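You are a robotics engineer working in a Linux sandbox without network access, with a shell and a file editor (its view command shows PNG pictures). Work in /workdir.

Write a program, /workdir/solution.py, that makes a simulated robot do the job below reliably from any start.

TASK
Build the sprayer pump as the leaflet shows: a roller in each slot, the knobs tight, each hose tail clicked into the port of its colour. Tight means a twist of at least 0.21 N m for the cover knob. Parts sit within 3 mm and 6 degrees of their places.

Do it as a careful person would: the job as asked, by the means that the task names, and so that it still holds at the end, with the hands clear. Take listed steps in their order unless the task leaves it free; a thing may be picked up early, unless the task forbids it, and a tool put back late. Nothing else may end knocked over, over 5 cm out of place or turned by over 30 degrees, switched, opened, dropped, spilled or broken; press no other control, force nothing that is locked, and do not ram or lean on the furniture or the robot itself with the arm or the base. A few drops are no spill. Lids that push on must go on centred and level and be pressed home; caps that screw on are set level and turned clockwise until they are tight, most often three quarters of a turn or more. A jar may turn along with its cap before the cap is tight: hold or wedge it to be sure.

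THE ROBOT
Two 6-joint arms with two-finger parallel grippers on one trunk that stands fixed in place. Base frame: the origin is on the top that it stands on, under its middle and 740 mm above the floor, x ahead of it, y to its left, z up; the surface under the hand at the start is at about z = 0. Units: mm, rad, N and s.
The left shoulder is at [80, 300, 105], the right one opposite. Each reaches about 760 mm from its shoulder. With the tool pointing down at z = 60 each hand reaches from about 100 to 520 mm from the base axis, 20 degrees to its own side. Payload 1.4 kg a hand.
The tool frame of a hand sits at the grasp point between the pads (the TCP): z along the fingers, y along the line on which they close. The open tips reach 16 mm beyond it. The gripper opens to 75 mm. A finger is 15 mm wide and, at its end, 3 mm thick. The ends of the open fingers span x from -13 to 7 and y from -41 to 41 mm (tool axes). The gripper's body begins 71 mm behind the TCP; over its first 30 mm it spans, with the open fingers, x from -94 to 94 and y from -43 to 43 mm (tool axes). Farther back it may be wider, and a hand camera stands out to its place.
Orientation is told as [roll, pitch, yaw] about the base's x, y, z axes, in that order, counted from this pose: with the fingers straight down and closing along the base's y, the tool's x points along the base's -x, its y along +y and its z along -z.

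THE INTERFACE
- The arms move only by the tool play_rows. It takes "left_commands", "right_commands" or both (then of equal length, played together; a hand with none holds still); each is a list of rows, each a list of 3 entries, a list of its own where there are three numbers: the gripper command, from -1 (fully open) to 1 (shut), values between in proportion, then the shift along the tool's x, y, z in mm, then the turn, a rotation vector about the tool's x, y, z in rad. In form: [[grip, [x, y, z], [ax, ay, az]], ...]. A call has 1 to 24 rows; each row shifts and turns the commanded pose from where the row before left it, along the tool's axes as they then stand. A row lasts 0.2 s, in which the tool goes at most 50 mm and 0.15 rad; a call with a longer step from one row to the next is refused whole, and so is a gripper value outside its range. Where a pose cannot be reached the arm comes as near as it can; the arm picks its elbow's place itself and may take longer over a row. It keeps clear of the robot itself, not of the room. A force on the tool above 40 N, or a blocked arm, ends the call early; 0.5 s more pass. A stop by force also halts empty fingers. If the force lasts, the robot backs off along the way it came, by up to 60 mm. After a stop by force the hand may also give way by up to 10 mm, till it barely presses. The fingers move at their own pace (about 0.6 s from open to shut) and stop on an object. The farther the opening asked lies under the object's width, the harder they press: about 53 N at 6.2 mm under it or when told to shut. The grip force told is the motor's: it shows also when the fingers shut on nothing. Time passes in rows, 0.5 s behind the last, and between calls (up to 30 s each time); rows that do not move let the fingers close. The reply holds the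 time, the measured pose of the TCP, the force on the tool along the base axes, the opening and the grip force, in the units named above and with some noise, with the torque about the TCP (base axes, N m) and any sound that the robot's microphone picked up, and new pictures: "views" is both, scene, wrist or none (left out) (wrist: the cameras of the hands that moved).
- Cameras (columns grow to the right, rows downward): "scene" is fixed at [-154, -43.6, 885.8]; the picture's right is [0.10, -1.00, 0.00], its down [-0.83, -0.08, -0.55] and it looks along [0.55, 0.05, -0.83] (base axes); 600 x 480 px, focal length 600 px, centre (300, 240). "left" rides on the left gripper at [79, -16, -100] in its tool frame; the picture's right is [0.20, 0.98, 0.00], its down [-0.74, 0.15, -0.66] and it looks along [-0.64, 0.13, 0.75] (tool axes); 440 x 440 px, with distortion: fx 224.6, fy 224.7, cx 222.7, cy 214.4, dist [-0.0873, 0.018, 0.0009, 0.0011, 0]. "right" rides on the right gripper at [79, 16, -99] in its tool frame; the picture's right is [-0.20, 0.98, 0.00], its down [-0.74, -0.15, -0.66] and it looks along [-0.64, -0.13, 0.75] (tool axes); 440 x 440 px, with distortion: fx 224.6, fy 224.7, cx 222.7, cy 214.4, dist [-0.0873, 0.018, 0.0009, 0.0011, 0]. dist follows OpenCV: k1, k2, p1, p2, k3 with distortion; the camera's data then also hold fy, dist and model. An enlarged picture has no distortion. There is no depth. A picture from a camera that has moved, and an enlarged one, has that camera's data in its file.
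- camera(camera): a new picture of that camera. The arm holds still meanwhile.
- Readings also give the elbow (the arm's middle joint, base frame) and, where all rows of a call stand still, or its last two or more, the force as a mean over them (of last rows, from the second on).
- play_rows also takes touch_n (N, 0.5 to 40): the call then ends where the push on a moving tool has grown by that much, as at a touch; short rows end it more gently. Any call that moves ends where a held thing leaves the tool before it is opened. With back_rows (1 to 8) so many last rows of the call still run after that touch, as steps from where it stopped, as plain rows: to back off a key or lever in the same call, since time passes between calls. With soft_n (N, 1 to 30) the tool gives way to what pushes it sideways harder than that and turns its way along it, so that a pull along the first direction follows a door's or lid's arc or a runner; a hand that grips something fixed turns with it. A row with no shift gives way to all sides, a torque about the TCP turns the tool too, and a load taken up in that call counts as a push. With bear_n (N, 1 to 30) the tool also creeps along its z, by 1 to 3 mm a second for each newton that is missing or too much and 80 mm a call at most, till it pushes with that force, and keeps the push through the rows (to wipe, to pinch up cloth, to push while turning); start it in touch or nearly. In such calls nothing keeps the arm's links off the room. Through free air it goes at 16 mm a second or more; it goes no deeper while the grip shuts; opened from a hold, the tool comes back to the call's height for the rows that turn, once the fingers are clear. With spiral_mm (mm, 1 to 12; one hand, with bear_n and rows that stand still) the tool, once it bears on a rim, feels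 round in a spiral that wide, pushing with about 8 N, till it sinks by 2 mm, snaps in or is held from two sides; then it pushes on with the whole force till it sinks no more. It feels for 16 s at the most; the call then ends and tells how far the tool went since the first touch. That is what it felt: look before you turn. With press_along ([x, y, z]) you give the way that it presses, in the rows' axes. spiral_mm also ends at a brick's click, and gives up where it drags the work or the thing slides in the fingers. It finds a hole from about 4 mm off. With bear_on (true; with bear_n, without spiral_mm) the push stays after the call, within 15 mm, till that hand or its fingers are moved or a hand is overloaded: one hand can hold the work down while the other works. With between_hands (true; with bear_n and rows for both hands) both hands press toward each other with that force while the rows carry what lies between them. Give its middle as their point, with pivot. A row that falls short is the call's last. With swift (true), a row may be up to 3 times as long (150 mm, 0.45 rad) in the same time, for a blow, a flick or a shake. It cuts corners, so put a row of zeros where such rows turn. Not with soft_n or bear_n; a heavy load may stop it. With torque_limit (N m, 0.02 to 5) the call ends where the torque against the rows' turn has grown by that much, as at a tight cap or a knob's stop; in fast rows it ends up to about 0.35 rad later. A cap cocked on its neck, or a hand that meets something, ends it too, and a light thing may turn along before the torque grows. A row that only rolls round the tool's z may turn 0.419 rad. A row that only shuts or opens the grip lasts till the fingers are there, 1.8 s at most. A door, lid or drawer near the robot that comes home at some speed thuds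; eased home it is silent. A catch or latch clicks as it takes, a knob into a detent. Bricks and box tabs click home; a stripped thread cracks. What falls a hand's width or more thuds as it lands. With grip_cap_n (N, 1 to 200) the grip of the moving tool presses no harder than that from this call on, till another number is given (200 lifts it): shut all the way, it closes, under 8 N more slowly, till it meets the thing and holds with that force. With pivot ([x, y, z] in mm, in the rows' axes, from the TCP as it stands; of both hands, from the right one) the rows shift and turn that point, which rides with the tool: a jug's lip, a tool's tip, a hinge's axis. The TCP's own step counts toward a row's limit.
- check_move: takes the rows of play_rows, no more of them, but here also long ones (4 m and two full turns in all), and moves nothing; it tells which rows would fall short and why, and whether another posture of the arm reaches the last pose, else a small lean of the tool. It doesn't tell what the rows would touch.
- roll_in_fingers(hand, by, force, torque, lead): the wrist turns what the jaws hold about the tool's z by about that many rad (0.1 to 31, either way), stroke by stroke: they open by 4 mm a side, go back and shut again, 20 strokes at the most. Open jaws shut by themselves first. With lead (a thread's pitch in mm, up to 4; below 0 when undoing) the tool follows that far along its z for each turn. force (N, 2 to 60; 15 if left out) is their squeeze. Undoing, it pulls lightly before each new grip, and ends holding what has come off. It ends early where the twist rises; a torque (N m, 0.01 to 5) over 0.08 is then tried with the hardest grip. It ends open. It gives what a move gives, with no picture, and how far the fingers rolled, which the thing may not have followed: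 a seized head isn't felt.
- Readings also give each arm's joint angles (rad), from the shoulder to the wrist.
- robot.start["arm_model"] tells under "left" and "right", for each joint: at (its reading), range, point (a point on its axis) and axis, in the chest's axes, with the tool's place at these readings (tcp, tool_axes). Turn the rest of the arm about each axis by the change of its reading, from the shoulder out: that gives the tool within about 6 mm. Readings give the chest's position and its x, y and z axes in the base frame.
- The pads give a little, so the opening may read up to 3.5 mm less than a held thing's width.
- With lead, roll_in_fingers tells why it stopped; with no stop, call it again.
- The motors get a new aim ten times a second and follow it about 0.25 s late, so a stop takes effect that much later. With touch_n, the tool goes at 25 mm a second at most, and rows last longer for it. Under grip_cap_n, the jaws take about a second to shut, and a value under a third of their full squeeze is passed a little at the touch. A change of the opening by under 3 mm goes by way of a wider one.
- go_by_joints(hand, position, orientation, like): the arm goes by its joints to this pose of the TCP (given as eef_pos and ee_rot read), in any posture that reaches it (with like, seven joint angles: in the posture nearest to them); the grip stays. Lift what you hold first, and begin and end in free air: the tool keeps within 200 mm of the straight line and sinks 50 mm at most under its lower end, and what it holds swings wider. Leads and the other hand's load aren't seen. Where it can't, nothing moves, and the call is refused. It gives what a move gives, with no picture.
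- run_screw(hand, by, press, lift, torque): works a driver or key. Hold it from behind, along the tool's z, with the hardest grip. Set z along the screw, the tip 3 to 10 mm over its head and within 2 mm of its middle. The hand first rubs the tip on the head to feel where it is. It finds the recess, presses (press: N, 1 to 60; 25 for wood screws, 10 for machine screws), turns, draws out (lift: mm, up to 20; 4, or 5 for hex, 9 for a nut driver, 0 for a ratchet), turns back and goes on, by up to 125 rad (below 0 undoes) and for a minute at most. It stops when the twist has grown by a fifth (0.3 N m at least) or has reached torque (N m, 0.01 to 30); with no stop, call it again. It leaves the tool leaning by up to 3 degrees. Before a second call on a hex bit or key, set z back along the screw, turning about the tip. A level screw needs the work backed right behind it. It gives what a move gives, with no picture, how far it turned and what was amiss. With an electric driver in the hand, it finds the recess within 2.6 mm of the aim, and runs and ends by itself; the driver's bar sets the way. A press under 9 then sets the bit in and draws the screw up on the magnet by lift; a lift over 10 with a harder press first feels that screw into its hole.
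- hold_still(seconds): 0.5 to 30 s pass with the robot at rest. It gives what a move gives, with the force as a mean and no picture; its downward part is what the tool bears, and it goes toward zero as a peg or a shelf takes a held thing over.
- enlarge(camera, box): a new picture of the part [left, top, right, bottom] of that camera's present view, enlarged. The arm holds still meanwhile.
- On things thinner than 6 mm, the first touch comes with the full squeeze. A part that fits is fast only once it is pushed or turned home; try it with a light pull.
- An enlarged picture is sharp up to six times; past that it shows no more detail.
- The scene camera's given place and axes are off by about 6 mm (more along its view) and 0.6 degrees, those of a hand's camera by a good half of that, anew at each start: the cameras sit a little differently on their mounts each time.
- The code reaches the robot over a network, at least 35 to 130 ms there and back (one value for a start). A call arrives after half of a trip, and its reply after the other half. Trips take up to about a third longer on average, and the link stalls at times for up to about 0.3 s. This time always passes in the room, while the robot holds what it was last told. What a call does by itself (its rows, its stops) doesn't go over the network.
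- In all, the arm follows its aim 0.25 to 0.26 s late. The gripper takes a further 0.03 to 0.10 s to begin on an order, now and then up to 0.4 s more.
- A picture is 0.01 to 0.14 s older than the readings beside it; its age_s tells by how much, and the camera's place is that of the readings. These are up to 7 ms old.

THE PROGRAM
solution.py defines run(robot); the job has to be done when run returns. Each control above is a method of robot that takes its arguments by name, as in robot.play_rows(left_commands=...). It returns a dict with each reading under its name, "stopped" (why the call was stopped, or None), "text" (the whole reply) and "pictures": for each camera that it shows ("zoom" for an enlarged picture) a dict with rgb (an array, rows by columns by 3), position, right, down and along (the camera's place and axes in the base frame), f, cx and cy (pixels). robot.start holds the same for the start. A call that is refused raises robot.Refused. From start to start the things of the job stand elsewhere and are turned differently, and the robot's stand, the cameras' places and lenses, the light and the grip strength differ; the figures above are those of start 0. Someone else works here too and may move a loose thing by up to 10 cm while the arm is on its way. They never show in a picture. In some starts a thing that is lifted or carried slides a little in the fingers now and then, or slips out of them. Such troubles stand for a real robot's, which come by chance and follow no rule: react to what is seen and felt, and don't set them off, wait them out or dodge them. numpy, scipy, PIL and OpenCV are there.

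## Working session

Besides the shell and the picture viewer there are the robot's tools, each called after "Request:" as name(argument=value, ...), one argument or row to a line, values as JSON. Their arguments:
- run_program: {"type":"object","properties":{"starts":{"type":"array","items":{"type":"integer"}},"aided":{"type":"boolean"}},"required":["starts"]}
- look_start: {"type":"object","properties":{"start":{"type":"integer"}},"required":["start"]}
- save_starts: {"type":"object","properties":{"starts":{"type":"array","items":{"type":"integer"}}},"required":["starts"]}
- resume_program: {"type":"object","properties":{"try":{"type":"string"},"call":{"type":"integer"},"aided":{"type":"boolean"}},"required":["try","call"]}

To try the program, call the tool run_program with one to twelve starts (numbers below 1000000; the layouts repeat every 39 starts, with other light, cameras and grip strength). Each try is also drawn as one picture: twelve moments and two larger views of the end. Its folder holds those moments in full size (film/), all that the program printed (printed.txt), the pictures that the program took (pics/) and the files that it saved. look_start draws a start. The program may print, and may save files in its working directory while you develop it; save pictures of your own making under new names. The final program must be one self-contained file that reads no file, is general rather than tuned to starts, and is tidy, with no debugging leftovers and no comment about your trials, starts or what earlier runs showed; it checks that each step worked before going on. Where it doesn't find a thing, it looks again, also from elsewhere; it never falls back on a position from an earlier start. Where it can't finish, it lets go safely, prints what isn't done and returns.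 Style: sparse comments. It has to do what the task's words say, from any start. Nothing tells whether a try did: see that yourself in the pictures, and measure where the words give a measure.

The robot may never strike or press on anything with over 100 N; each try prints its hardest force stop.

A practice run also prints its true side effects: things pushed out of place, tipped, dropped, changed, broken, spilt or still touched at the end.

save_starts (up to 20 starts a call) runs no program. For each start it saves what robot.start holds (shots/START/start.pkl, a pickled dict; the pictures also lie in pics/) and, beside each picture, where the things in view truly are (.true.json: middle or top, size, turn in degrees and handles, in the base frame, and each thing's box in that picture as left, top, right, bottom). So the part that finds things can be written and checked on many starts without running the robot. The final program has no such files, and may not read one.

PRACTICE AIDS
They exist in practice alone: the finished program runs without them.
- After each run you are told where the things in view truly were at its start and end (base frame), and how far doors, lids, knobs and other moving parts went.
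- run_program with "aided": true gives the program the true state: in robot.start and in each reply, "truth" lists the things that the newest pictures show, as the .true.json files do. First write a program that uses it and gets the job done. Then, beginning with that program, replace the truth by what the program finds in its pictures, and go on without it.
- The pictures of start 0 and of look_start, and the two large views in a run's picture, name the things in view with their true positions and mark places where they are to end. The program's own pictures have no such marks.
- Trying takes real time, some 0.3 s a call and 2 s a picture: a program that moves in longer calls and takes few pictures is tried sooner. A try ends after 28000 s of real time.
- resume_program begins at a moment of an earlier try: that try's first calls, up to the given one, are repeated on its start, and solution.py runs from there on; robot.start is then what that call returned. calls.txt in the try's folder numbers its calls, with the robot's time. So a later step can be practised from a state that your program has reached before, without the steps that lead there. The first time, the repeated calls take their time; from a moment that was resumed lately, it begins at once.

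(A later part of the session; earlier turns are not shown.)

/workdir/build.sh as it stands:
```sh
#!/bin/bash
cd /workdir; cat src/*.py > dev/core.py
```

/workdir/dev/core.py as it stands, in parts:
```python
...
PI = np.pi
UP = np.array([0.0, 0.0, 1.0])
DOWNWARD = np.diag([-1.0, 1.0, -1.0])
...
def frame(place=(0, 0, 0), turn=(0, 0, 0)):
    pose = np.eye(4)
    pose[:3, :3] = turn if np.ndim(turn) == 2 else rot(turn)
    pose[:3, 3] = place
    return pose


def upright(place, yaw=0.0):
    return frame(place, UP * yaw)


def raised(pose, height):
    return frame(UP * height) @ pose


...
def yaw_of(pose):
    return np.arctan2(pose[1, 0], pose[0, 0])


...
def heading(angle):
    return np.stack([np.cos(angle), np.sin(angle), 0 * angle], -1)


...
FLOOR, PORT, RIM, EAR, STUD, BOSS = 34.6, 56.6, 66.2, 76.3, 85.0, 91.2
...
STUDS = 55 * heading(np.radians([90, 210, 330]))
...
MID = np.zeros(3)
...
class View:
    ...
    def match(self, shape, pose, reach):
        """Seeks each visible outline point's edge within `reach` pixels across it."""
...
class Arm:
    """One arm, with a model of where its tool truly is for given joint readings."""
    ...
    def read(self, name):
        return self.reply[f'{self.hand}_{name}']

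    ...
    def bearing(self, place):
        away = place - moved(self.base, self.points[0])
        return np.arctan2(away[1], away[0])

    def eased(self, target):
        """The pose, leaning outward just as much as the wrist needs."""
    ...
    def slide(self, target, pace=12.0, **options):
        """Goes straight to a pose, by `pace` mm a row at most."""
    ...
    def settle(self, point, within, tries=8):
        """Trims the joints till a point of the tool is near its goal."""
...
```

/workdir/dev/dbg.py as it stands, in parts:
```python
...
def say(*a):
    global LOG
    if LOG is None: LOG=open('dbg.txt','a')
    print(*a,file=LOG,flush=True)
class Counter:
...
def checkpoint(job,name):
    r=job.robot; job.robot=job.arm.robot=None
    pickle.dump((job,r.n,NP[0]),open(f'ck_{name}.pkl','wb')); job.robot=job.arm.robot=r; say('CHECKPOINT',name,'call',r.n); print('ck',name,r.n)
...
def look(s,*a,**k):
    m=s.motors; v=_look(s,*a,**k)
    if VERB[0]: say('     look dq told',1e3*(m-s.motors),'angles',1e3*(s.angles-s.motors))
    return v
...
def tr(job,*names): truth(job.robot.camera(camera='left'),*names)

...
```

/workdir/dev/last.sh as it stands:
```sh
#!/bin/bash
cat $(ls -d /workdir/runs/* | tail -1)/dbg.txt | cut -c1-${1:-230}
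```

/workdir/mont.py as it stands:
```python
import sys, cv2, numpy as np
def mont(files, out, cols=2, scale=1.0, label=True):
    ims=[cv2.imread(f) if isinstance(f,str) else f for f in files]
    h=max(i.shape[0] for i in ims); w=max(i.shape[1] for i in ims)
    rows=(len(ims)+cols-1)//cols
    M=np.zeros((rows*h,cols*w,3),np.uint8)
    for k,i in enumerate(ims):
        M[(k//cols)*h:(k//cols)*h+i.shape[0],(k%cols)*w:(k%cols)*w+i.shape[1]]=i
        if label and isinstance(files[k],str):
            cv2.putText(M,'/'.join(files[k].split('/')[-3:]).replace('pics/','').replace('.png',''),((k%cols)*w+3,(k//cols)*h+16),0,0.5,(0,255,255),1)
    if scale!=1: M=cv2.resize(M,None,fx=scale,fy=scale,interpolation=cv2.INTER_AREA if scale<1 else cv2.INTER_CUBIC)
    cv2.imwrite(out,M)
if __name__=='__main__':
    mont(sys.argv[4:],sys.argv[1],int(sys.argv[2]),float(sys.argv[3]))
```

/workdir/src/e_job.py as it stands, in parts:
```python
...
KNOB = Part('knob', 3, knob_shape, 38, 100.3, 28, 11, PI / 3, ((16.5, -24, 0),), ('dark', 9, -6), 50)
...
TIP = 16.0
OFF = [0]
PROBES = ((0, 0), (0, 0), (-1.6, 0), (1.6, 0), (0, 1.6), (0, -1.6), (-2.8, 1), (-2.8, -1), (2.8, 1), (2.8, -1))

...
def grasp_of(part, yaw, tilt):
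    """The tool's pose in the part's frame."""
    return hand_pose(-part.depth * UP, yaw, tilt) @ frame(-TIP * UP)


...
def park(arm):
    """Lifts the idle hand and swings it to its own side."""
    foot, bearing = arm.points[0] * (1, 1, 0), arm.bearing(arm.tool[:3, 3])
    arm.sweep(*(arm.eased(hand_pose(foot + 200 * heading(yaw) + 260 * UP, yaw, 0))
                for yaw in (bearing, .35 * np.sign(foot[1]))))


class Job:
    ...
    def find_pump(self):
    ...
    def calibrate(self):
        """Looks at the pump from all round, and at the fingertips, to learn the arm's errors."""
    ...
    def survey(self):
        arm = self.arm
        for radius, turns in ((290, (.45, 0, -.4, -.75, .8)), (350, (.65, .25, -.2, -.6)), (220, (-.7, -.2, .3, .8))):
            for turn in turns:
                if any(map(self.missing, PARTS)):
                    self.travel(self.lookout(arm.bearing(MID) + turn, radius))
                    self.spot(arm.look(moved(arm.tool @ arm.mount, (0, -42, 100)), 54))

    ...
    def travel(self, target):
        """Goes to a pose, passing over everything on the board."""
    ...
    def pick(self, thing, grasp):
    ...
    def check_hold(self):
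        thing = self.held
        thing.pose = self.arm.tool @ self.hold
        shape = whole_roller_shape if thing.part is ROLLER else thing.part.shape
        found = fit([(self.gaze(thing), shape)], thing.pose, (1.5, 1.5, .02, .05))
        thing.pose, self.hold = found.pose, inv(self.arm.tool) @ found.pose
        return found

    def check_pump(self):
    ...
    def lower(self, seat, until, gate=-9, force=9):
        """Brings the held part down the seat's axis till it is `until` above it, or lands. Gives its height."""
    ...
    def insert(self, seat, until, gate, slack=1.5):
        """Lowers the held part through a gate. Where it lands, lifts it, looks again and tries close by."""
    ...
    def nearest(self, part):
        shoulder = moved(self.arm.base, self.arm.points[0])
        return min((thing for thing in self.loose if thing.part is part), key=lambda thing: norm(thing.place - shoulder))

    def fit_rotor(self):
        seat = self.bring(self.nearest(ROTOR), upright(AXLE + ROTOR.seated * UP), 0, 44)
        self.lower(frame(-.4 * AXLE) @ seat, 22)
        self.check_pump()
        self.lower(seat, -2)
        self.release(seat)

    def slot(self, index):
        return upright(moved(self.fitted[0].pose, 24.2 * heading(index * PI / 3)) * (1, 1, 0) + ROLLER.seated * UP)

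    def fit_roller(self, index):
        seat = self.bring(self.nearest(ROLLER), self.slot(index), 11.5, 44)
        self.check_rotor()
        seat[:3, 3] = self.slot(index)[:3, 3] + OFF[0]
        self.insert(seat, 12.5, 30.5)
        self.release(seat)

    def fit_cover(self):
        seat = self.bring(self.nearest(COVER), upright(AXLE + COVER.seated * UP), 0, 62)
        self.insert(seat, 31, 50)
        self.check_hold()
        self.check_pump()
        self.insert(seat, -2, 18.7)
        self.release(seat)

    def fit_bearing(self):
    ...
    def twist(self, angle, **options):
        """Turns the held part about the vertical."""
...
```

```bash
cd /workdir && dev/last.sh 400 | grep -v " tip " | cut -c1-200 | sed -n '1,200p'
```

```text
  fit v96 knob (149.70 -79.25 37.11 yaw 0.1 lean 0.24 -0.40) d [0.03 0.46 -0.89 | 0.40 0.24 0.09] share 0.88 n 90
  fit v96 knob (149.71 -79.25 37.10 yaw 0.1 lean 0.25 -0.39) d [0.08 0.46 -0.90 | 0.40 0.23 -5.60] share 0.88 n 90
  fit v97 knob (149.06 -79.45 37.35 yaw -0.1 lean 0.17 -0.31) d [-0.24 -0.20 0.23 | 0.31 0.17 -0.18] share 0.87 n 90
  fit v97 knob (149.07 -79.45 37.35 yaw -0.1 lean 0.19 -0.30) d [-0.21 0.22 0.24 | 0.30 0.18 -5.91] share 0.87 n 89
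  fit v98 knob (149.09 -79.64 38.38 yaw 0.0 lean 0.12 -0.55) d [-0.36 -0.97 1.03 | 0.55 0.12 0.13] share 0.77 n 79
  fit v98 knob (149.11 -79.61 38.34 yaw 0.0 lean 0.15 -0.59) d [-0.40 -0.52 0.99 | 0.59 0.12 -5.63] share 0.76 n 78
 498  518.1 n3  foot 148.5 -80.7  32.1 lag   0.2  -0.0  -4.1 |   0.5  -0.1   0.1 F   2.0   0.2  -4.2 Tz 0.07 s0 -1.0 w 29.7 52.6  
  fit v99 knob (148.58 -79.93 56.47 yaw 0.2 lean 0.19 -1.05) d [0.16 0.98 0.33 | 0.66 0.28 0.22] share 0.90 n 86
  hold (tool frame) top [-2.19  0.11  3.33] foot [-0.97  0.3  27.3 ] vs plan [0.62 1.28 1.78 | 0.71 0.14 0.16]
 501  526.1 n34 foot -44.4 -25.6 123.9 lag   3.4  -0.1  -1.0 |   0.8  -0.4  -0.7 F   3.1  -4.3  -1.9 Tz -0.03 s0 -1.0 w 29.7 53.8  
 502  526.9 n1  foot -46.1 -25.5 124.6 lag   1.8   0.3  -0.3 |   0.3  -0.4  -0.4 F   3.6  -8.6  -3.8 Tz -0.08 s0 -1.0 w 29.7 53.3  
 503  528.0 n3  foot -48.1 -26.2 115.7 lag  -0.3   1.3   0.9 |   0.2   0.1  -0.2 F   2.0  -8.0  -4.0 Tz -0.08 s0 1.0 w 29.7 53.1  
  fit v100 knob (-48.07 -26.97 139.65 yaw 101.8 lean 0.12 -0.74) d [-0.64 0.10 -0.09 | -0.00 -0.40 -0.21] share 0.90 n 87
  hold (tool frame) top [-2.21  0.19  3.42] foot [-1.09  0.23 27.4 ] vs plan [0.56 1.36 1.69 | 0.70 -0.31 -0.06]
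  fit v101 closed_pump (-0.00 -1.17 0.74 yaw -0.2 lean -0.09 0.24) d [-0.11 -1.15 0.05 | -0.37 0.02 0.01] share 0.39 n 92
  ERR knob ahead 0.72 aside -1.34 z 0.11
 507  529.0 n1  foot -47.2 -28.3 113.6 lag   0.6  -0.8   1.1 |   0.1   0.1  -0.2 F   0.6   0.1   1.6 Tz -0.04 s0 -0.6 w 29.7 53.3  
 508  529.8 n1  foot -46.8 -28.7 112.4 lag   0.9  -1.0   0.8 |  -0.2  -0.0  -0.1 F  -0.2   1.2   2.2 Tz -0.04 s0 -0.6 w 29.7 53.1  
 509  530.5 n1  foot -46.7 -28.6 111.6 lag   1.0  -1.0   0.6 |  -0.2  -0.1  -0.1 F   2.6  -6.6  -2.4 Tz -0.08 s0 -0.6 w 29.7 52.4  
 510  531.3 n1  foot -46.8 -28.9 111.5 lag   0.9  -1.2   2.4 |  -0.4  -0.1  -0.1 F   1.1  -3.0  -0.0 Tz -0.06 s0 -0.6 w 29.7 53.3  
 511  532.0 n1  foot -47.1 -28.3 110.2 lag   0.6  -0.5   2.4 |  -0.4  -0.1  -0.0 F   2.0  -4.3   0.4 Tz -0.08 s0 -0.6 w 29.7 53.2  
 512  532.8 n1  foot -47.6 -28.3 107.9 lag   0.0  -0.5   1.2 |  -0.6  -0.2   0.1 F  -1.2   3.1   2.8 Tz -0.05 s0 -1.0 w 29.7 52.6  
 513  533.5 n1  foot -47.8 -27.3 107.7 lag  -0.2   0.5   1.5 |  -0.3  -0.2   0.0 F   1.4  -5.7  -4.0 Tz -0.01 s0 -1.0 w 29.7 52.7  
 514  534.3 n1  foot -48.0 -27.2 105.4 lag  -0.4   0.5   1.5 |  -0.3  -0.2   0.0 F  -0.4   3.4   2.6 Tz -0.07 s0 -1.0 w 29.7 52.9  
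 515  535.0 n1  foot -48.2 -26.8 103.9 lag  -0.5   0.9   0.6 |  -0.3  -0.1   0.0 F  -0.7   4.0   2.0 Tz -0.08 s0 -1.0 w 29.7 53.5  
 516  535.8 n1  foot -48.0 -27.6 101.6 lag  -0.3   0.2  -0.9 |  -0.6  -0.2   0.0 F  -2.2   6.9   2.2 Tz -0.04 s0 -0.2 w 29.7 53.3  
 517  536.5 n1  foot -47.6 -27.1 101.7 lag   0.0   0.7  -0.1 |  -0.5  -0.2   0.0 F   0.7  -0.8  -0.3 Tz -0.08 s0 -0.2 w 29.7 52.8  
 518  537.3 n1  foot -48.0 -27.1 100.7 lag  -0.3   0.7   0.1 |  -0.5  -0.2   0.1 F  -2.2   5.6   1.9 Tz -0.08 s0 -0.2 w 29.7 53.2  
 519  538.1 n1  foot -48.1 -27.8  98.8 lag  -0.5   0.1  -1.0 |  -0.7  -0.2   0.2 F  -1.1   2.5   0.2 Tz -0.02 s0 -0.2 w 29.7 52.2  
  fit v103 knob (-48.14 -27.80 122.50 yaw 102.1 lean -0.36 0.56) d [-0.29 -0.07 -0.25 | -0.04 -0.05 -0.28] share 0.90 n 87
  hold (tool frame) top [-2.16  0.19  3.37] foot [-1.03  0.2  27.34] vs plan [0.54 1.31 1.74 | 0.65 -0.33 -0.28]
  fit v104 closed_pump (0.64 -0.10 0.61 yaw 0.0 lean -0.26 -0.25) d [0.52 -0.08 -0.09 | 0.12 -0.15 0.18] share 0.32 n 69
  ERR knob ahead 0.54 aside -0.24 z -0.03
 522  539.1 n1  foot -47.7 -27.6  97.6 lag  -0.1   0.3   0.0 |  -0.7  -0.3  -0.2 F  -1.9   5.4   2.7 Tz -0.04 s0 -1.0 w 29.7 53.0  
 523  539.9 n1  foot -47.8 -27.9  96.3 lag  -0.1  -0.1   0.3 |  -0.7  -0.2  -0.2 F  -2.4   8.2   4.6 Tz -0.09 s0 -0.2 w 29.7 52.9  
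 524  540.6 n1  foot -48.0 -28.4  94.3 lag  -0.3  -0.4  -0.5 |  -0.9  -0.2  -0.1 F  -1.8   8.0   4.8 Tz -0.02 s0 -1.0 w 29.7 52.5  
 525  541.5 n1  foot -48.4 -28.5  93.5 lag  -0.7  -0.5  -0.2 |  -1.0  -0.1  -0.2 F  -2.5   7.7   4.9 Tz -0.06 s0 -0.2 w 29.7 52.7  
 526  542.2 n1  foot -48.4 -28.5  92.5 lag  -0.7  -0.5  -0.1 |  -1.0  -0.1  -0.1 F  -2.8   6.0   4.4 Tz -0.03 s0 0.6 w 29.7 52.8  
 527  542.9 n1  foot -48.2 -28.3  92.2 lag  -0.5  -0.3   0.8 |  -1.0  -0.1  -0.2 F   0.5  -2.6   1.3 Tz -0.08 s0 0.6 w 29.7 52.8  
 528  543.7 n1  foot -47.9 -27.9  90.6 lag  -0.3   0.1   1.2 |  -0.9  -0.2  -0.1 F  -3.2   4.0   5.9 Tz -0.04 s0 1.0 w 29.7 52.9  
 529  544.4 n1  foot -47.8 -27.8  90.1 lag  -0.1   0.2   1.5 |  -0.8  -0.1  -0.1 F  -2.5   1.3   5.0 Tz -0.05 s0 1.0 w 29.7 53.0  
 530  545.2 n1  foot -48.0 -27.7  89.8 lag  -0.3   0.3   2.3 |  -1.0  -0.0  -0.1 F   0.3  -5.8  -0.7 Tz -0.04 s0 1.0 w 29.7 52.5  
 531  545.9 n1  foot -48.2 -28.0  88.0 lag  -0.4   0.0   3.0 |  -1.0   0.1  -0.1 F  -3.8   5.3   8.2 Tz -0.05 s0 1.0 w 29.7 53.6  
 532  546.7 n1  foot -48.0 -28.1  87.7 lag  -0.3   0.0   2.9 |  -1.1   0.0  -0.1 F  -1.2  -4.3   3.4 Tz -0.03 s0 1.0 w 29.7 52.9  
 533  547.4 n1  foot -48.1 -27.9  87.3 lag  -0.4   0.2   4.0 |  -1.1   0.0  -0.1 F  -2.7   4.7   9.7 Tz -0.04 s0 1.0 w 29.7 52.9  
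 534  548.2 n1  foot -48.0 -27.9  87.2 lag  -0.2   0.2   3.7 |  -1.1   0.0  -0.1 F  -3.1   2.1   8.5 Tz -0.07 s0 1.0 w 29.7 53.1  
 535  548.9 n1  foot -47.8 -28.0  87.1 lag  -0.0   0.1   3.8 |  -1.1   0.0  -0.1 F  -3.5   3.6  10.4 Tz -0.02 s0 1.0 w 29.7 52.9  
 536  549.7 n1  foot -47.9 -28.1  86.7 lag  -0.0  -0.2   3.2 |  -0.8   0.2  -0.1 F  -3.8   4.9  12.1 Tz -0.02 s0 1.0 w 29.7 53.6  
 537  550.4 n1  foot -47.7 -27.9  86.6 lag   0.2  -0.0   2.4 |  -0.8   0.3  -0.2 F  -0.6  -7.3   2.9 Tz -0.01 s0 1.0 w 29.7 53.5  
 538  551.1 n1  foot -47.8 -27.7  86.7 lag   0.1   0.2   4.0 |  -0.8   0.4  -0.2 F   0.5 -10.1   3.4 Tz -0.03 s0 1.0 w 29.7 52.8  
 539  551.9 n1  foot -47.6 -28.3  86.3 lag   0.3  -0.4   5.1 |  -0.7   0.4  -0.2 F  -2.5   2.9  14.5 Tz -0.04 s0 1.0 w 29.7 53.2  
 540  552.6 n1  foot -47.5 -28.2  86.2 lag   0.4  -0.3   4.1 |  -0.7   0.3  -0.2 F   0.1  -8.3   6.5 Tz -0.03 s0 1.0 w 29.7 53.1  
 541  553.4 n1  foot -47.2 -27.8  86.1 lag   0.7   0.1   4.6 |  -0.8   0.3  -0.3 F   1.0  -8.2   7.6 Tz 0.03 s0 0.2 w 29.7 52.6  
 542  554.1 n1  foot -47.2 -27.7  86.1 lag   0.7   0.3   5.0 |  -0.8   0.3  -0.2 F   0.6  -8.3   6.2 Tz -0.03 s0 0.2 w 29.7 53.0  
 543  554.9 n1  foot -47.2 -27.9  86.0 lag   0.7   0.1   5.6 |  -0.9   0.3  -0.3 F  -0.6  -2.4   9.5 Tz -0.01 s0 0.2 w 29.7 53.2  
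9.143897206708814
  fit v105 knob (-47.16 -27.69 109.87 yaw 102.2 lean 0.25 0.85) d [-0.12 0.07 -0.11 | 0.06 0.12 0.22] share 0.86 n 83
  hold (tool frame) top [-2.18  0.16  3.37] foot [-1.04  0.22 27.34] vs plan [0.57 1.31 1.74 | 0.70 -0.22 -0.04]
  fit v106 closed_pump (0.73 0.38 -0.41 yaw -0.3 lean -0.12 -0.01) d [0.62 0.41 -1.11 | -0.12 -0.01 -0.15] share 0.33 n 64
  ERR knob ahead -0.12 aside -1.75 z -0.66
   T cover knob [-47.4 -29.5  98. ] yaw 102.0 tilt 1 [86.0, 111.0]
   T cover knob [211.4 -80.4  26. ] yaw 0.0 tilt 0 [14.0, 38.0]
   T cover knob [273.7 -80.4  26. ] yaw 0.0 tilt 0 [14.0, 38.0]
CHECKPOINT landed call 546
 547  556.5 n4  foot -49.7 -27.9  85.6 lag  -1.5   0.1   5.3 |  -0.7   0.9   1.8 F   1.0  -7.1   7.5 Tz 0.11 s0 1.0 w 29.7 52.8  
 548  557.9 n4  foot -51.8 -28.0  85.3 lag  -3.2   0.1   4.9 |  -0.9   1.6   1.9 F   0.0  -8.1   8.1 Tz 0.12 s0 1.0 w 29.7 53.3  
 549  559.2 n4  foot -54.1 -27.9  85.5 lag  -5.2   0.2   5.2 |  -1.0   2.3   1.8 F   1.3  -7.9   6.3 Tz 0.11 s0 1.0 w 29.7 53.4  
 550  560.6 n4  foot -55.7 -27.6  85.6 lag  -6.6   0.4   5.3 |  -1.0   2.8   2.0 F  -2.8   3.9   9.7 Tz 0.12 s0 1.0 w 29.7 52.4  
 551  561.9 n4  foot -57.5 -27.8  85.2 lag  -8.1   0.1   4.9 |  -0.8   3.3   1.9 F  -2.2   5.8  11.0 Tz 0.08 s0 1.0 w 29.7 53.1  
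 552  563.3 n4  foot -59.0 -26.6  85.1 lag  -9.4   1.5   4.8 |  -1.1   3.7   1.9 F  -1.7   5.8  10.8 Tz 0.05 s0 1.0 w 29.7 53.3  
  fit v107 knob (-57.24 -26.36 109.21 yaw -15.6 lean 3.98 1.04) d [0.29 -0.25 0.18 | 0.14 0.29 0.09] share 0.82 n 80
  hold (tool frame) top [-2.14  0.1   3.28] foot [-0.99  0.32 27.25] vs plan [0.60 1.24 1.83 | 0.85 0.11 0.24]
  fit v108 closed_pump (2.14 -0.72 -0.64 yaw -0.5 lean -0.29 0.44) d [2.03 -0.69 -1.34 | -0.57 -0.18 -0.34] share 0.44 n 92
  ERR knob ahead 2.50 aside -0.97 z -0.28
   T cover knob [-60.1 -28.1  97. ] yaw -16.0 tilt 5 [84.0, 111.0]
   T cover knob [211.4 -80.4  26. ] yaw 0.0 tilt 0 [14.0, 38.0]
   T cover knob [273.7 -80.4  26. ] yaw 0.0 tilt 0 [14.0, 38.0]
```

```bash
cd /workdir && python3 mont.py tmp/m.png 3 1 runs/020_start0/v/095.jpg runs/022_start0/v/101.jpg runs/022_start0/v/102.jpg runs/022_start0/v/104.jpg runs/022_start0/v/106.jpg runs/022_start0/v/108.jpg; dev/last.sh 200 | head -8; tail -3 runs/020_start0/dbg.txt | cut -c1-200; ls runs/022_start0/film
```

```text
 486  508.8 n17 tip  148.9 -84.6  78.3 lag   0.2  -2.3   0.3 |  -0.2   0.3   0.8 F   0.0  -0.6   1.5 Tz 0.06 s0 1.0 w 50.3 0.1  
  fit v96 knob (149.70 -79.25 37.11 yaw 0.1 lean 0.24 -0.40) d [0.03 0.46 -0.89 | 0.40 0.24 0.09] share 0.88 n 90
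  fit v96 knob (149.71 -79.25 37.10 yaw 0.1 lean 0.25 -0.39) d [0.08 0.46 -0.90 | 0.40 0.23 -5.60] share 0.88 n 90
 488  510.5 n3  tip  150.1 -81.6  47.2 lag   0.5  -2.3   2.1 |  -0.2   0.3   0.7 F  -1.0  -1.1   2.8 Tz 0.06 s0 1.0 w 50.3 0.1  
 489  511.3 n1  tip  150.1 -80.0  43.8 lag   0.5  -0.7  -1.3 |  -0.3   0.2   0.7 F  -1.8  -7.0  -2.3 Tz 0.03 s0 -0.6 w 50.3 0.1  
  fit v97 knob (149.06 -79.45 37.35 yaw -0.1 lean 0.17 -0.31) d [-0.24 -0.20 0.23 | 0.31 0.17 -0.18] share 0.87 n 90
  fit v97 knob (149.07 -79.45 37.35 yaw -0.1 lean 0.19 -0.30) d [-0.21 0.22 0.24 | 0.30 0.18 -5.91] share 0.87 n 89
 491  512.4 n2  tip  149.9 -80.1  26.5 lag   0.9  -0.6   0.2 |  -0.4   0.3   0.9 F   0.3  -0.9   1.8 Tz 0.05 s0 -0.6 w 50.3 0.1  
 484  505.2 n4  tip   -0.7  -2.9 109.4 lag  -0.2   1.6  -1.2 |   0.5   0.1   0.0 F   0.7  -7.5  -4.3 Tz -0.03 s0 -1.0 w 40.0 0.3  
   T bearing [ 0.  -5.1 86. ] yaw -8.0 tilt 0 [76.0, 96.0]
CHECKPOINT bearing call 485
00_505s.png
01_505s.png
02_532s.png
03_532s.png
04_532s.png
05_532s.png
06_561s.png
07_561s.png
08_561s.png
09_561s.png
10_564s.png
11_564s.png
```

View /workdir/tmp/m.png

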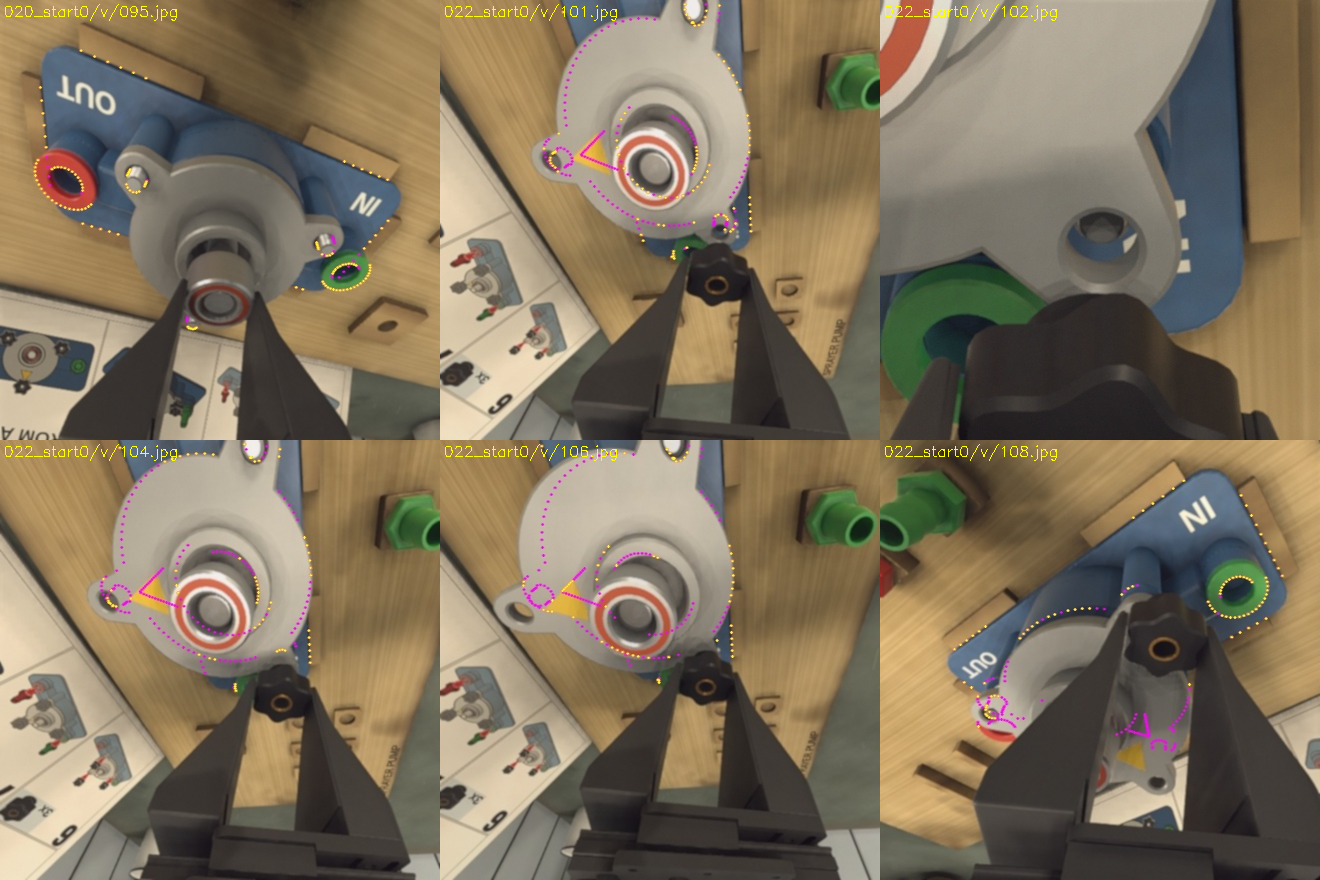

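```bash
cd /workdir && python3 - <<'E'
import cv2,numpy as np,glob
fs=[sorted(glob.glob('runs/020_start0/film/*'))[-1],'runs/022_start0/film/00_505s.png','runs/022_start0/film/02_532s.png']
print(fs)
ims=[cv2.imread(f) for f in fs]; print(ims[0].shape)
h,w=ims[0].shape[:2]
cv2.imwrite('tmp/m.png',np.hstack([cv2.resize(i[int(h*.33):int(h*.7),int(w*.33):int(w*.63)],(440,440),interpolation=cv2.INTER_CUBIC) for i in ims]))
E
sed -n '260,266p;424,428p;482,488p' runs/022_start0/calls.txt | cut -c1-150; echo; sed -n '260,266p;424,428p;482,488p' runs/020_start0/calls.txt | cut -c1-150
```

```text
['runs/020_start0/film/11_505s.png', 'runs/022_start0/film/00_505s.png', 'runs/022_start0/film/02_532s.png']
(400, 640, 3)
260 304.0 s play_rows
261 305.2 s play_rows
262 303.8 s enlarge
263 312.2 s play_rows
264 314.1 s play_rows
265 314.2 s enlarge
266 315.5 s play_rows
424 451.3 s play_rows
425 453.5 s play_rows
426 454.8 s play_rows
427 454.9 s camera
428 461.9 s play_rows
482 501.7 s play_rows
483 503.9 s play_rows
484 505.2 s play_rows
485 504.8 s camera
486 508.8 s play_rows
487 508.8 s enlarge
488 510.5 s play_rows

260 304.0 s play_rows
261 305.2 s play_rows
262 303.8 s enlarge
263 312.2 s play_rows
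264 314.1 s play_rows
265 314.2 s enlarge
266 315.5 s play_rows
424 451.3 s play_rows
425 453.5 s play_rows
426 454.8 s play_rows
427 454.9 s camera
428 461.9 s play_rows
482 501.7 s play_rows
483 503.9 s play_rows
484 505.2 s play_rows
485 505.3 s camera
```

View /workdir/tmp/m.png

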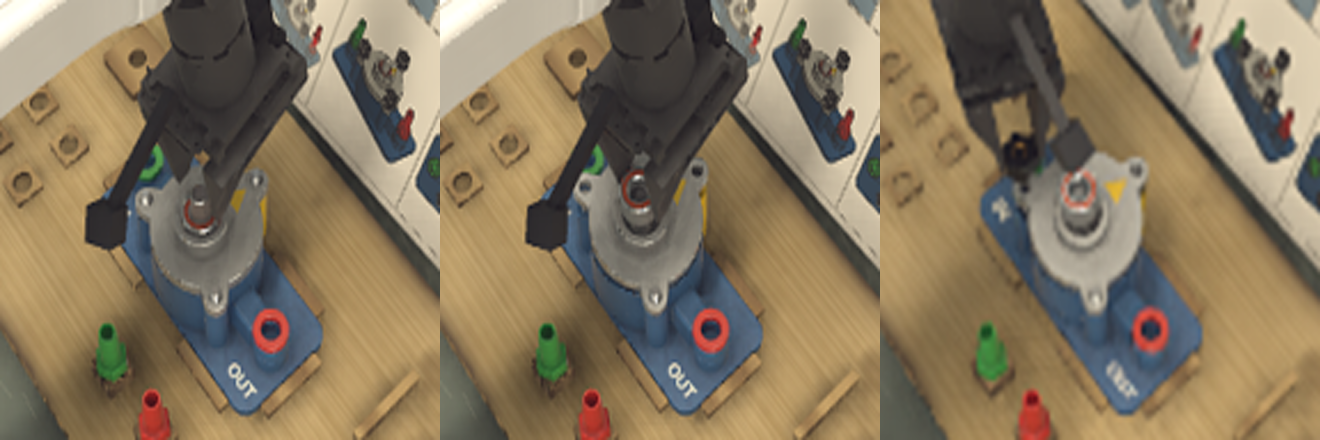

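```bash
cd /workdir && python3 - <<'E'
p='src/e_job.py'; s=open(p).read()
s=s.replace("24.2 * heading(index * PI / 3)","23.7 * heading(index * PI / 3)").replace(" + OFF[0]","").replace("OFF = [0]\n","")
open(p,'w').write(s)
E
./build.sh
cat > solution.py <<'E'
import sys; sys.path.insert(0,'/workdir/dev')
from dbg import *
def run(robot):
    robot=Counter(robot); park(Arm(robot,'right')); job=Job(robot); job.find_pump(); job.calibrate(); job.survey(); arm=job.arm
    checkpoint(job,'survey')
    job.fit_rotor(); checkpoint(job,'rotor')
    for i in (4,5,3,0,2,1): job.fit_roller(i)
    tr(job,'rotor','roller'); checkpoint(job,'rollers')
    job.fit_cover(); tr(job,'pump cover'); checkpoint(job,'cover')
    job.fit_bearing(); tr(job,'bearing'); checkpoint(job,'bearing')
    knob=job.nearest(KNOB); st=STUDS[1]; b=arm.bearing(st)
    seat=upright(st+KNOB.seated*UP)
    g=grasp_of(KNOB,np.round((arm.bearing(knob.place))/(PI/3))*PI/3,.06); job.grasp=g
    gy=yaw_of(g@frame(MID,DOWNWARD)); seat=seat@upright(MID,b+PI/3-gy)
    job.pick(knob,g)
    job.travel(arm.eased(raised(job.pump@seat,48)@inv(job.hold))); arm.settle(job.foot,2.5)
    arm.slide(raised(job.pump@seat,38)@inv(job.hold),pace=5); job.check_hold(); job.check_pump()
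    arm.look(st+STUD*UP,25)
    job.lower(seat,22); job.check_hold(); job.check_pump()
    say(job.lower(seat,-2,8.7)); job.check_hold(); job.check_pump(); tr(job,'knob'); checkpoint(job,'landed')
    for i in range(6):
        job.twist(-PI/9)
    job.check_hold(); job.check_pump(); tr(job,'knob')
E
```

```text
(no output)
```

Request:
run_program(
  starts=[0],
  aided=true,
)

```text
start 0: the program ran to its end; ended at 561 s after 537 calls; force stops 0; side effects: rp knob0 is still touched; picture: runs/023_start0/film.png
truly, at the start (base frame, mm): rotor middle [537.0, 134.0, 60.0], turned -135.0 degrees; roller middle [527.0, 258.0, 30.0], turned -135.0 degrees; roller middle [491.0, 223.0, 30.0], turned -135.0 degrees; roller middle [456.0, 187.0, 30.0], turned -135.0 degrees; roller middle [490.0, 295.0, 30.0], turned -135.0 degrees; roller middle [455.0, 260.0, 30.0], turned -135.0 degrees; roller middle [419.0, 224.0, 30.0], turned -135.0 degrees; pump cover middle [261.0, -140.0, 39.0], turned -135.0 degrees; bearing middle [329.0, 166.0, 24.0], turned -135.0 degrees; cover knob middle [202.0, -4.0, 26.0], turned -135.0 degrees; cover knob middle [158.0, -47.0, 26.0], turned -135.0 degrees; cover knob middle [114.0, -91.0, 26.0], turned -135.0 degrees; green hose tail middle [279.0, 117.0, 43.0], turned -135.0 degrees; red hose tail middle [237.0, 74.0, 43.0], turned -135.0 degrees; lid middle [315.0, -428.0, 173.0], turned -135.0 degrees; spray can middle [315.0, -428.0, 89.0], turned -135.0 degrees
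truly, at the end (base frame, mm): rotor middle [361.0, 49.0, 70.0], turned -135.0 degrees; pump cover middle [370.0, 39.0, 79.0], turned -135.0 degrees; bearing middle [361.0, 49.0, 86.0], turned -143.0 degrees; cover knob middle [378.0, 99.0, 95.0], turned 149.0 degrees; cover knob middle [158.0, -47.0, 26.0], turned -135.0 degrees; cover knob middle [114.0, -91.0, 26.0], turned -135.0 degrees; green hose tail middle [279.0, 117.0, 43.0], turned -135.0 degrees; red hose tail middle [237.0, 74.0, 43.0], turned -135.0 degrees; pump body middle [370.0, 40.0, 49.0], turned -135.0 degrees; sprayer pump board middle [357.0, 53.0, 15.0], turned -135.0 degrees; lid middle [315.0, -428.0, 173.0], turned -135.0 degrees; spray can middle [315.0, -428.0, 89.0], turned -135.0 degrees; ear defenders middle [159.0, -499.0, 41.0], turned -155.0 degrees; pump leaflet middle [557.0, -124.0, 133.0], turned -133.0 degrees
ck survey 49
ck rotor 98
ck rollers 355
ck cover 413
ck bearing 468
ck landed 528
```

```bash
cd /workdir; dev/last.sh 200 | grep -E "ERR|   T |CHECK|PLAN" | cut -c1-150;  dev/last.sh 200 | sed -n '/CHECKPOINT bearing/,$p' | grep -v " tip " | tail -42
```

```text
CHECKPOINT survey call 49
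PLAN rotor (-186.29 62.53 106.00 yaw 0.0 lean 0.00 0.00) -> (0.00 -5.00 116.50 yaw 0.0 lean 0.00 0.00) tilt 0.42 swing -0.18 0.18 room 19.0 cpu 5.2
  ERR rotor ahead -0.58 aside 1.12 z 0.43
  ERR rotor ahead 0.05 aside -0.47 z 1.79
CHECKPOINT rotor call 98
PLAN roller (-165.75 -85.25 45.00 yaw -0.8 lean 0.00 0.00) -> (-11.85 -25.52 77.10 yaw 82.5 lean 0.00 0.00) tilt 0.00 swing -0.06 1.84 room 2.9 cpu 3.
  ERR roller ahead 0.15 aside 0.29 z 0.42
PLAN roller (-215.65 -85.48 45.00 yaw -5.6 lean 0.00 0.00) -> (12.19 -25.05 77.10 yaw -150.0 lean 0.00 0.00) tilt 0.00 swing 0.01 -1.89 room 2.9 cpu 3
  ERR roller ahead 0.71 aside 0.23 z 0.49
PLAN roller (-165.85 -32.56 45.00 yaw -1.6 lean 0.00 0.00) -> (-23.66 -5.12 77.10 yaw 52.5 lean 0.00 0.00) tilt 0.00 swing -0.00 1.29 room 2.9 cpu 4.0
  ERR roller ahead 1.14 aside -1.66 z -0.51
PLAN roller (-265.91 -85.52 45.00 yaw -7.5 lean 0.00 0.00) -> (23.62 -4.05 77.10 yaw -112.5 lean 0.00 0.00) tilt 0.06 swing 0.02 -1.07 room 2.6 cpu 3.
  ERR roller ahead -0.01 aside -0.71 z 0.12
PLAN roller (-215.88 -33.05 45.00 yaw -5.6 lean 0.00 0.00) -> (-12.14 15.47 77.10 yaw -30.0 lean 0.00 0.00) tilt 0.12 swing -0.04 0.02 room 2.2 cpu 3.
  ERR roller ahead 1.41 aside 0.34 z -0.40
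PLAN roller (-266.31 -33.13 45.00 yaw 0.2 lean 0.00 0.00) -> (11.64 15.95 77.10 yaw -67.5 lean 0.00 0.00) tilt 0.24 swing -0.03 -0.58 room 1.6 cpu 2.4
  ERR roller ahead 0.41 aside -0.09 z -0.37
   T rotor [-0.7 -5.4 70. ] yaw 0.0 tilt 0 [24.0, 116.0]
   T roller [12.  15.8 50. ] yaw 293.0 tilt 0 [34.0, 65.0]
   T roller [-12.7  17.9  50. ] yaw -26.0 tilt 0 [34.0, 65.0]
   T roller [-23.3  -5.4  50. ] yaw 53.0 tilt 0 [34.0, 65.0]
   T roller [24.  -4.7 50. ] yaw 254.0 tilt 0 [34.0, 65.0]
   T roller [ 12.  -25.2  50. ] yaw 217.0 tilt 0 [34.0, 65.0]
   T roller [-11.3 -26.   50. ] yaw 82.0 tilt 0 [34.0, 65.0]
CHECKPOINT rollers call 355
PLAN cover (206.37 45.88 51.00 yaw -0.1 lean 0.00 0.00) -> (0.00 -5.00 91.20 yaw 0.0 lean 0.00 0.00) tilt 0.24 swing 0.11 -0.35 room 13.7 cpu 1.6
  ERR cover ahead -1.54 aside 0.25 z -0.04
  ERR cover ahead 0.22 aside 0.11 z 0.86
   T pump cover [ 0.   9.4 79. ] yaw 0.0 tilt 0 [66.0, 91.0]
CHECKPOINT cover call 413
PLAN bearing (-60.08 -108.07 34.00 yaw 0.4 lean 0.00 0.00) -> (0.00 -5.00 101.70 yaw -7.5 lean 0.00 0.00) tilt 0.18 swing -0.05 0.04 room 1.5 cpu 4.0
  ERR bearing ahead -1.46 aside 0.55 z 1.62
  ERR bearing ahead -1.11 aside 0.36 z 1.62
   T bearing [ 0.  -4.7 86. ] yaw -9.0 tilt 0 [76.0, 96.0]
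CHECKPOINT bearing call 468
  ERR knob ahead 2.17 aside -0.93 z 0.70
  ERR knob ahead 1.37 aside 0.12 z 0.41
  ERR knob ahead 2.15 aside -0.18 z 0.33
   T cover knob [-47.4 -28.1  95. ] yaw 43.0 tilt 0 [83.0, 107.0]
   T cover knob [211.4 -80.4  26. ] yaw 0.0 tilt 0 [14.0, 38.0]
   T cover knob [273.7 -80.4  26. ] yaw 0.0 tilt 0 [14.0, 38.0]
CHECKPOINT landed call 528
  ERR knob ahead 1.32 aside 0.74 z -0.01
   T cover knob [-47.4 -28.1  95. ] yaw 284.0 tilt 0 [83.0, 107.0]
   T cover knob [211.4 -80.4  26. ] yaw 0.0 tilt 0 [14.0, 38.0]
   T cover knob [273.7 -80.4  26. ] yaw 0.0 tilt 0 [14.0, 38.0]
  hold (tool frame) top [0.35 0.14 6.21] foot [ 1.74  0.36 30.17] vs plan [-0.59 -0.74 -1.25 | 0.37 0.38 0.08]
  fit v98 closed_pump (-1.62 -0.16 -0.39 yaw 0.7 lean 1.02 0.19) d [-0.28 0.30 0.44 | 0.00 -0.02 0.03] share 0.82 n 159
  ERR knob ahead 1.37 aside 0.12 z 0.41
 509  540.3 n1  foot -48.0 -27.4  99.1 lag  -0.8   0.9  -2.2 |  -0.7  -0.5  -0.4 F   0.3   5.8   3.1 Tz -0.02 s0 -1.0 w 29.3 52.8  
 510  541.0 n1  foot -47.9 -28.3  95.9 lag  -0.6   0.2  -3.3 |  -1.0  -0.5  -0.4 F  -2.6   9.4   2.7 Tz -0.04 s0 -0.6 w 29.3 53.1  
 511  541.8 n1  foot -47.9 -27.5  93.8 lag  -0.6   0.9  -3.3 |  -0.8  -0.5  -0.5 F  -2.6   7.4   2.5 Tz -0.08 s0 -0.6 w 29.3 52.7  
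 512  542.7 n1  foot -47.8 -28.6  90.9 lag  -0.6  -0.1  -4.0 |  -1.0  -0.5  -0.4 F  -2.8   8.7   2.7 Tz -0.03 s0 0.2 w 29.3 53.0  
 513  543.4 n1  foot -47.4 -28.3  89.2 lag  -0.1   0.2  -3.6 |  -1.0  -0.5  -0.5 F  -3.1   9.0   2.1 Tz -0.07 s0 -0.6 w 29.3 53.1  
 514  544.1 n1  foot -47.9 -26.7  88.5 lag  -0.5   1.6  -1.9 |  -0.6  -0.4  -0.5 F  -2.0   3.0   1.9 Tz -0.05 s0 -0.6 w 29.3 53.2  
 515  544.9 n1  foot -48.6 -27.5  86.0 lag  -1.3   0.9  -4.5 |  -0.9  -0.4  -0.4 F  -1.4   8.6   1.4 Tz -0.05 s0 -0.6 w 29.3 52.3  
 516  545.6 n1  foot -48.2 -27.8  84.4 lag  -0.9   0.6  -3.6 |  -0.9  -0.4  -0.4 F  -2.7   8.7   2.3 Tz -0.01 s0 -0.6 w 29.3 53.3  
 517  546.4 n1  foot -48.5 -27.8  83.9 lag  -1.1   0.4  -1.8 |  -0.5  -0.3  -0.2 F  -2.6   8.8   6.8 Tz -0.11 s0 0.2 w 29.3 53.3  
 518  547.1 n1  foot -48.9 -27.9  83.7 lag  -1.4   0.2  -0.9 |  -0.3  -0.2  -0.1 F  -2.8   9.5   8.2 Tz -0.10 s0 1.0 w 29.3 52.9  
 519  547.9 n1  foot -48.4 -27.8  83.6 lag  -0.9   0.3  -0.3 |  -0.1  -0.1  -0.0 F  -3.8   8.7   8.5 Tz -0.08 s0 1.0 w 29.3 52.9  
 520  548.6 n1  foot -48.2 -27.7  83.4 lag  -0.7   0.3   0.2 |  -0.1  -0.1  -0.1 F   0.7  -7.8   1.3 Tz -0.02 s0 1.0 w 29.3 52.6  
 521  549.4 n1  foot -48.0 -27.9  82.8 lag  -0.5   0.1   2.1 |  -0.1  -0.1  -0.1 F  -4.8   6.4  13.9 Tz -0.04 s0 1.0 w 29.3 52.8  
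 522  550.1 n1  foot -47.8 -27.7  82.9 lag  -0.2   0.3   1.5 |  -0.1   0.0  -0.1 F  -3.0  -1.1   7.5 Tz 0.00 s0 1.0 w 29.3 53.2  
 523  550.9 n1  foot -47.9 -27.8  82.8 lag  -0.3   0.2   2.4 |  -0.1   0.0  -0.1 F  -3.4   6.0  13.4 Tz 0.00 s0 1.0 w 29.3 52.5  
 524  551.6 n1  foot -47.7 -27.7  83.0 lag  -0.2   0.3   2.0 |  -0.1   0.0  -0.2 F  -1.4  -5.2   6.7 Tz 0.00 s0 1.0 w 29.3 53.0  
 525  552.4 n1  foot -47.9 -27.8  82.8 lag  -0.3   0.2   3.0 |  -0.1   0.1  -0.1 F  -3.1   4.9  13.3 Tz -0.05 s0 1.0 w 29.3 52.9  
5.94214233374754
  fit v99 knob (-47.53 -27.84 106.85 yaw 102.8 lean 0.65 0.10) d [-0.13 0.12 0.08 | -0.47 -0.04 -0.22] share 0.88 n 84
  hold (tool frame) top [0.38 0.17 6.29] foot [ 1.92  0.27 30.24] vs plan [-0.63 -0.75 -1.33 | -0.09 0.32 -0.08]
  fit v100 closed_pump (-0.42 -0.37 -1.65 yaw 0.6 lean 1.16 0.41) d [1.22 -0.22 -1.24 | -0.22 0.14 -0.05] share 0.84 n 155
  ERR knob ahead 2.15 aside -0.18 z 0.33
   T cover knob [-47.4 -28.1  95. ] yaw 43.0 tilt 0 [83.0, 107.0]
   T cover knob [211.4 -80.4  26. ] yaw 0.0 tilt 0 [14.0, 38.0]
   T cover knob [273.7 -80.4  26. ] yaw 0.0 tilt 0 [14.0, 38.0]
CHECKPOINT landed call 528
 529  554.0 n4  foot -48.1 -27.5  82.5 lag  -0.4   0.3   2.8 |   0.2   0.5   1.6 F  -0.9  -4.5   9.3 Tz 0.11 s0 1.0 w 29.3 52.9  
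 530  555.4 n4  foot -48.0 -27.3  82.5 lag  -0.4   0.4   2.8 |   0.5   0.4   1.8 F  -0.4  -4.3   9.4 Tz 0.08 s0 1.0 w 29.3 52.8  
 531  556.7 n4  foot -47.9 -26.3  82.7 lag  -0.4   1.4   3.0 |   0.4   0.4   1.5 F   0.7  -6.4   7.1 Tz 0.10 s0 1.0 w 29.3 53.2  
 532  558.1 n4  foot -47.7 -26.5  82.7 lag  -0.2   1.4   3.0 |   0.1   0.4   1.7 F  -2.4   3.8  13.0 Tz 0.11 s0 1.0 w 29.3 52.5  
 533  559.4 n4  foot -47.7 -27.3  82.1 lag  -0.1   0.5   2.4 |   0.3   0.3   1.6 F  -0.9   6.2  12.4 Tz 0.08 s0 1.0 w 29.3 52.7  
 534  560.8 n4  foot -47.5 -26.6  81.8 lag   0.2   1.2   2.2 |   0.3   0.6   1.6 F  -0.7   5.0  12.0 Tz 0.15 s0 1.0 w 29.3 53.0  
  fit v101 knob (-46.98 -26.60 106.12 yaw -15.3 lean 0.11 -0.60) d [0.29 0.39 0.28 | -0.11 -0.32 0.15] share 0.76 n 72
  hold (tool frame) top [0.24 0.22 6.27] foot [ 1.78  0.22 30.22] vs plan [-0.60 -0.61 -1.30 | -0.20 0.12 0.32]
  fit v102 closed_pump (0.26 -0.89 -1.11 yaw -0.2 lean 0.04 0.49) d [0.67 -0.54 0.55 | -0.09 -1.12 -0.84] share 0.88 n 205
  ERR knob ahead 1.32 aside 0.74 z -0.01
   T cover knob [-47.4 -28.1  95. ] yaw 284.0 tilt 0 [83.0, 107.0]
   T cover knob [211.4 -80.4  26. ] yaw 0.0 tilt 0 [14.0, 38.0]
   T cover knob [273.7 -80.4  26. ] yaw 0.0 tilt 0 [14.0, 38.0]
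```

```bash
cd /workdir && python3 - <<'E'
import os,re,glob
d='runs/023_start0/'
L=open(d+'dbg.txt').read().split('\n'); call=0; clock=0; seen={}
for l in L:
    m=re.match(r' *(\d+) +([\d.]+) n',l)
    if m: call,clock=int(m[1]),float(m[2])
    m=re.match(r'  fit v(\d+)',l)
    if m and int(m[1]) not in seen: seen[int(m[1])]=(call,clock)
t0=os.path.getmtime(d+'v/001.pkl')
for v,(c,k) in seen.items():
    if v%5==0 or v<5 or 28<v<40: print(v,c,k,round(os.path.getmtime(d+'v/%03d.pkl'%v)-t0,1))
print(os.path.getmtime(d+'film.png')-t0)
for r in sorted(glob.glob('runs/0*')):
    fs=[os.path.getmtime(f) for f in glob.glob(r+'/**',recursive=True)]
    import time
    print(r,time.strftime('%H:%M:%S',time.gmtime(min(fs))),round(max(fs)-min(fs)))
E
```

```text
1 2 6.9 0.0
2 4 10.8 5.1
3 6 12.5 8.4
4 8 15.7 13.4
5 10 19.4 19.6
15 30 48.1 71.3
25 50 96.4 158.7
29 68 112.9 190.6
30 68 112.9 191.8
31 80 120.6 210.1
32 99 142.3 263.2
33 102 144.3 266.5
34 104 145.4 268.9
35 107 148.0 276.8
36 112 157.4 295.2
37 112 157.4 296.6
38 112 157.4 297.6
39 136 183.4 358.8
40 140 186.2 365.1
45 151 203.0 412.4
50 197 253.8 522.4
55 245 296.7 652.0
60 276 336.0 718.5
65 293 352.2 743.2
70 328 384.2 795.6
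75 359 416.0 851.4
80 386 437.8 897.7
85 426 474.3 997.6
90 469 510.2 1091.2
95 488 527.8 1117.6
100 525 552.4 1167.4
-1797877193.5067813
runs/002_start0 00:00:00 1797871503
runs/003_start0 00:00:00 1797871503
runs/004_start0 00:00:00 1797871503
runs/005_start0 00:00:00 1797871504
runs/006_start1 00:00:00 1797871504
runs/006_start2 00:00:00 1797871505
runs/006_start3 00:00:00 1797871505
runs/006_start4 00:00:00 1797871505
runs/007_start0 00:00:00 1797871504
runs/008_start1 00:00:00 1797871513
runs/008_start2 00:00:00 1797871513
runs/009_start1 00:00:00 1797871512
runs/010_start1 00:00:00 1797871513
runs/011_start0 00:00:00 1797871513
runs/011_start1 00:00:00 1797871513
runs/011_start5 00:00:00 1797871513
runs/012_start0 00:00:00 1797872096
runs/013_start0 00:00:00 1797872410
runs/014_start0 00:00:00 1797872581
runs/015_start0 00:00:00 1797872633
runs/016_start0 00:00:00 1797872770
runs/017_start0 00:00:00 1797873196
runs/018_start0 00:00:00 1797873884
runs/019_start0 00:00:00 1797875131
runs/020_start0 00:00:00 1797875730
runs/021_start0 00:00:00 1797876653
runs/022_start0 00:00:00 1797877087
runs/023_start0 00:00:00 1797878441
```

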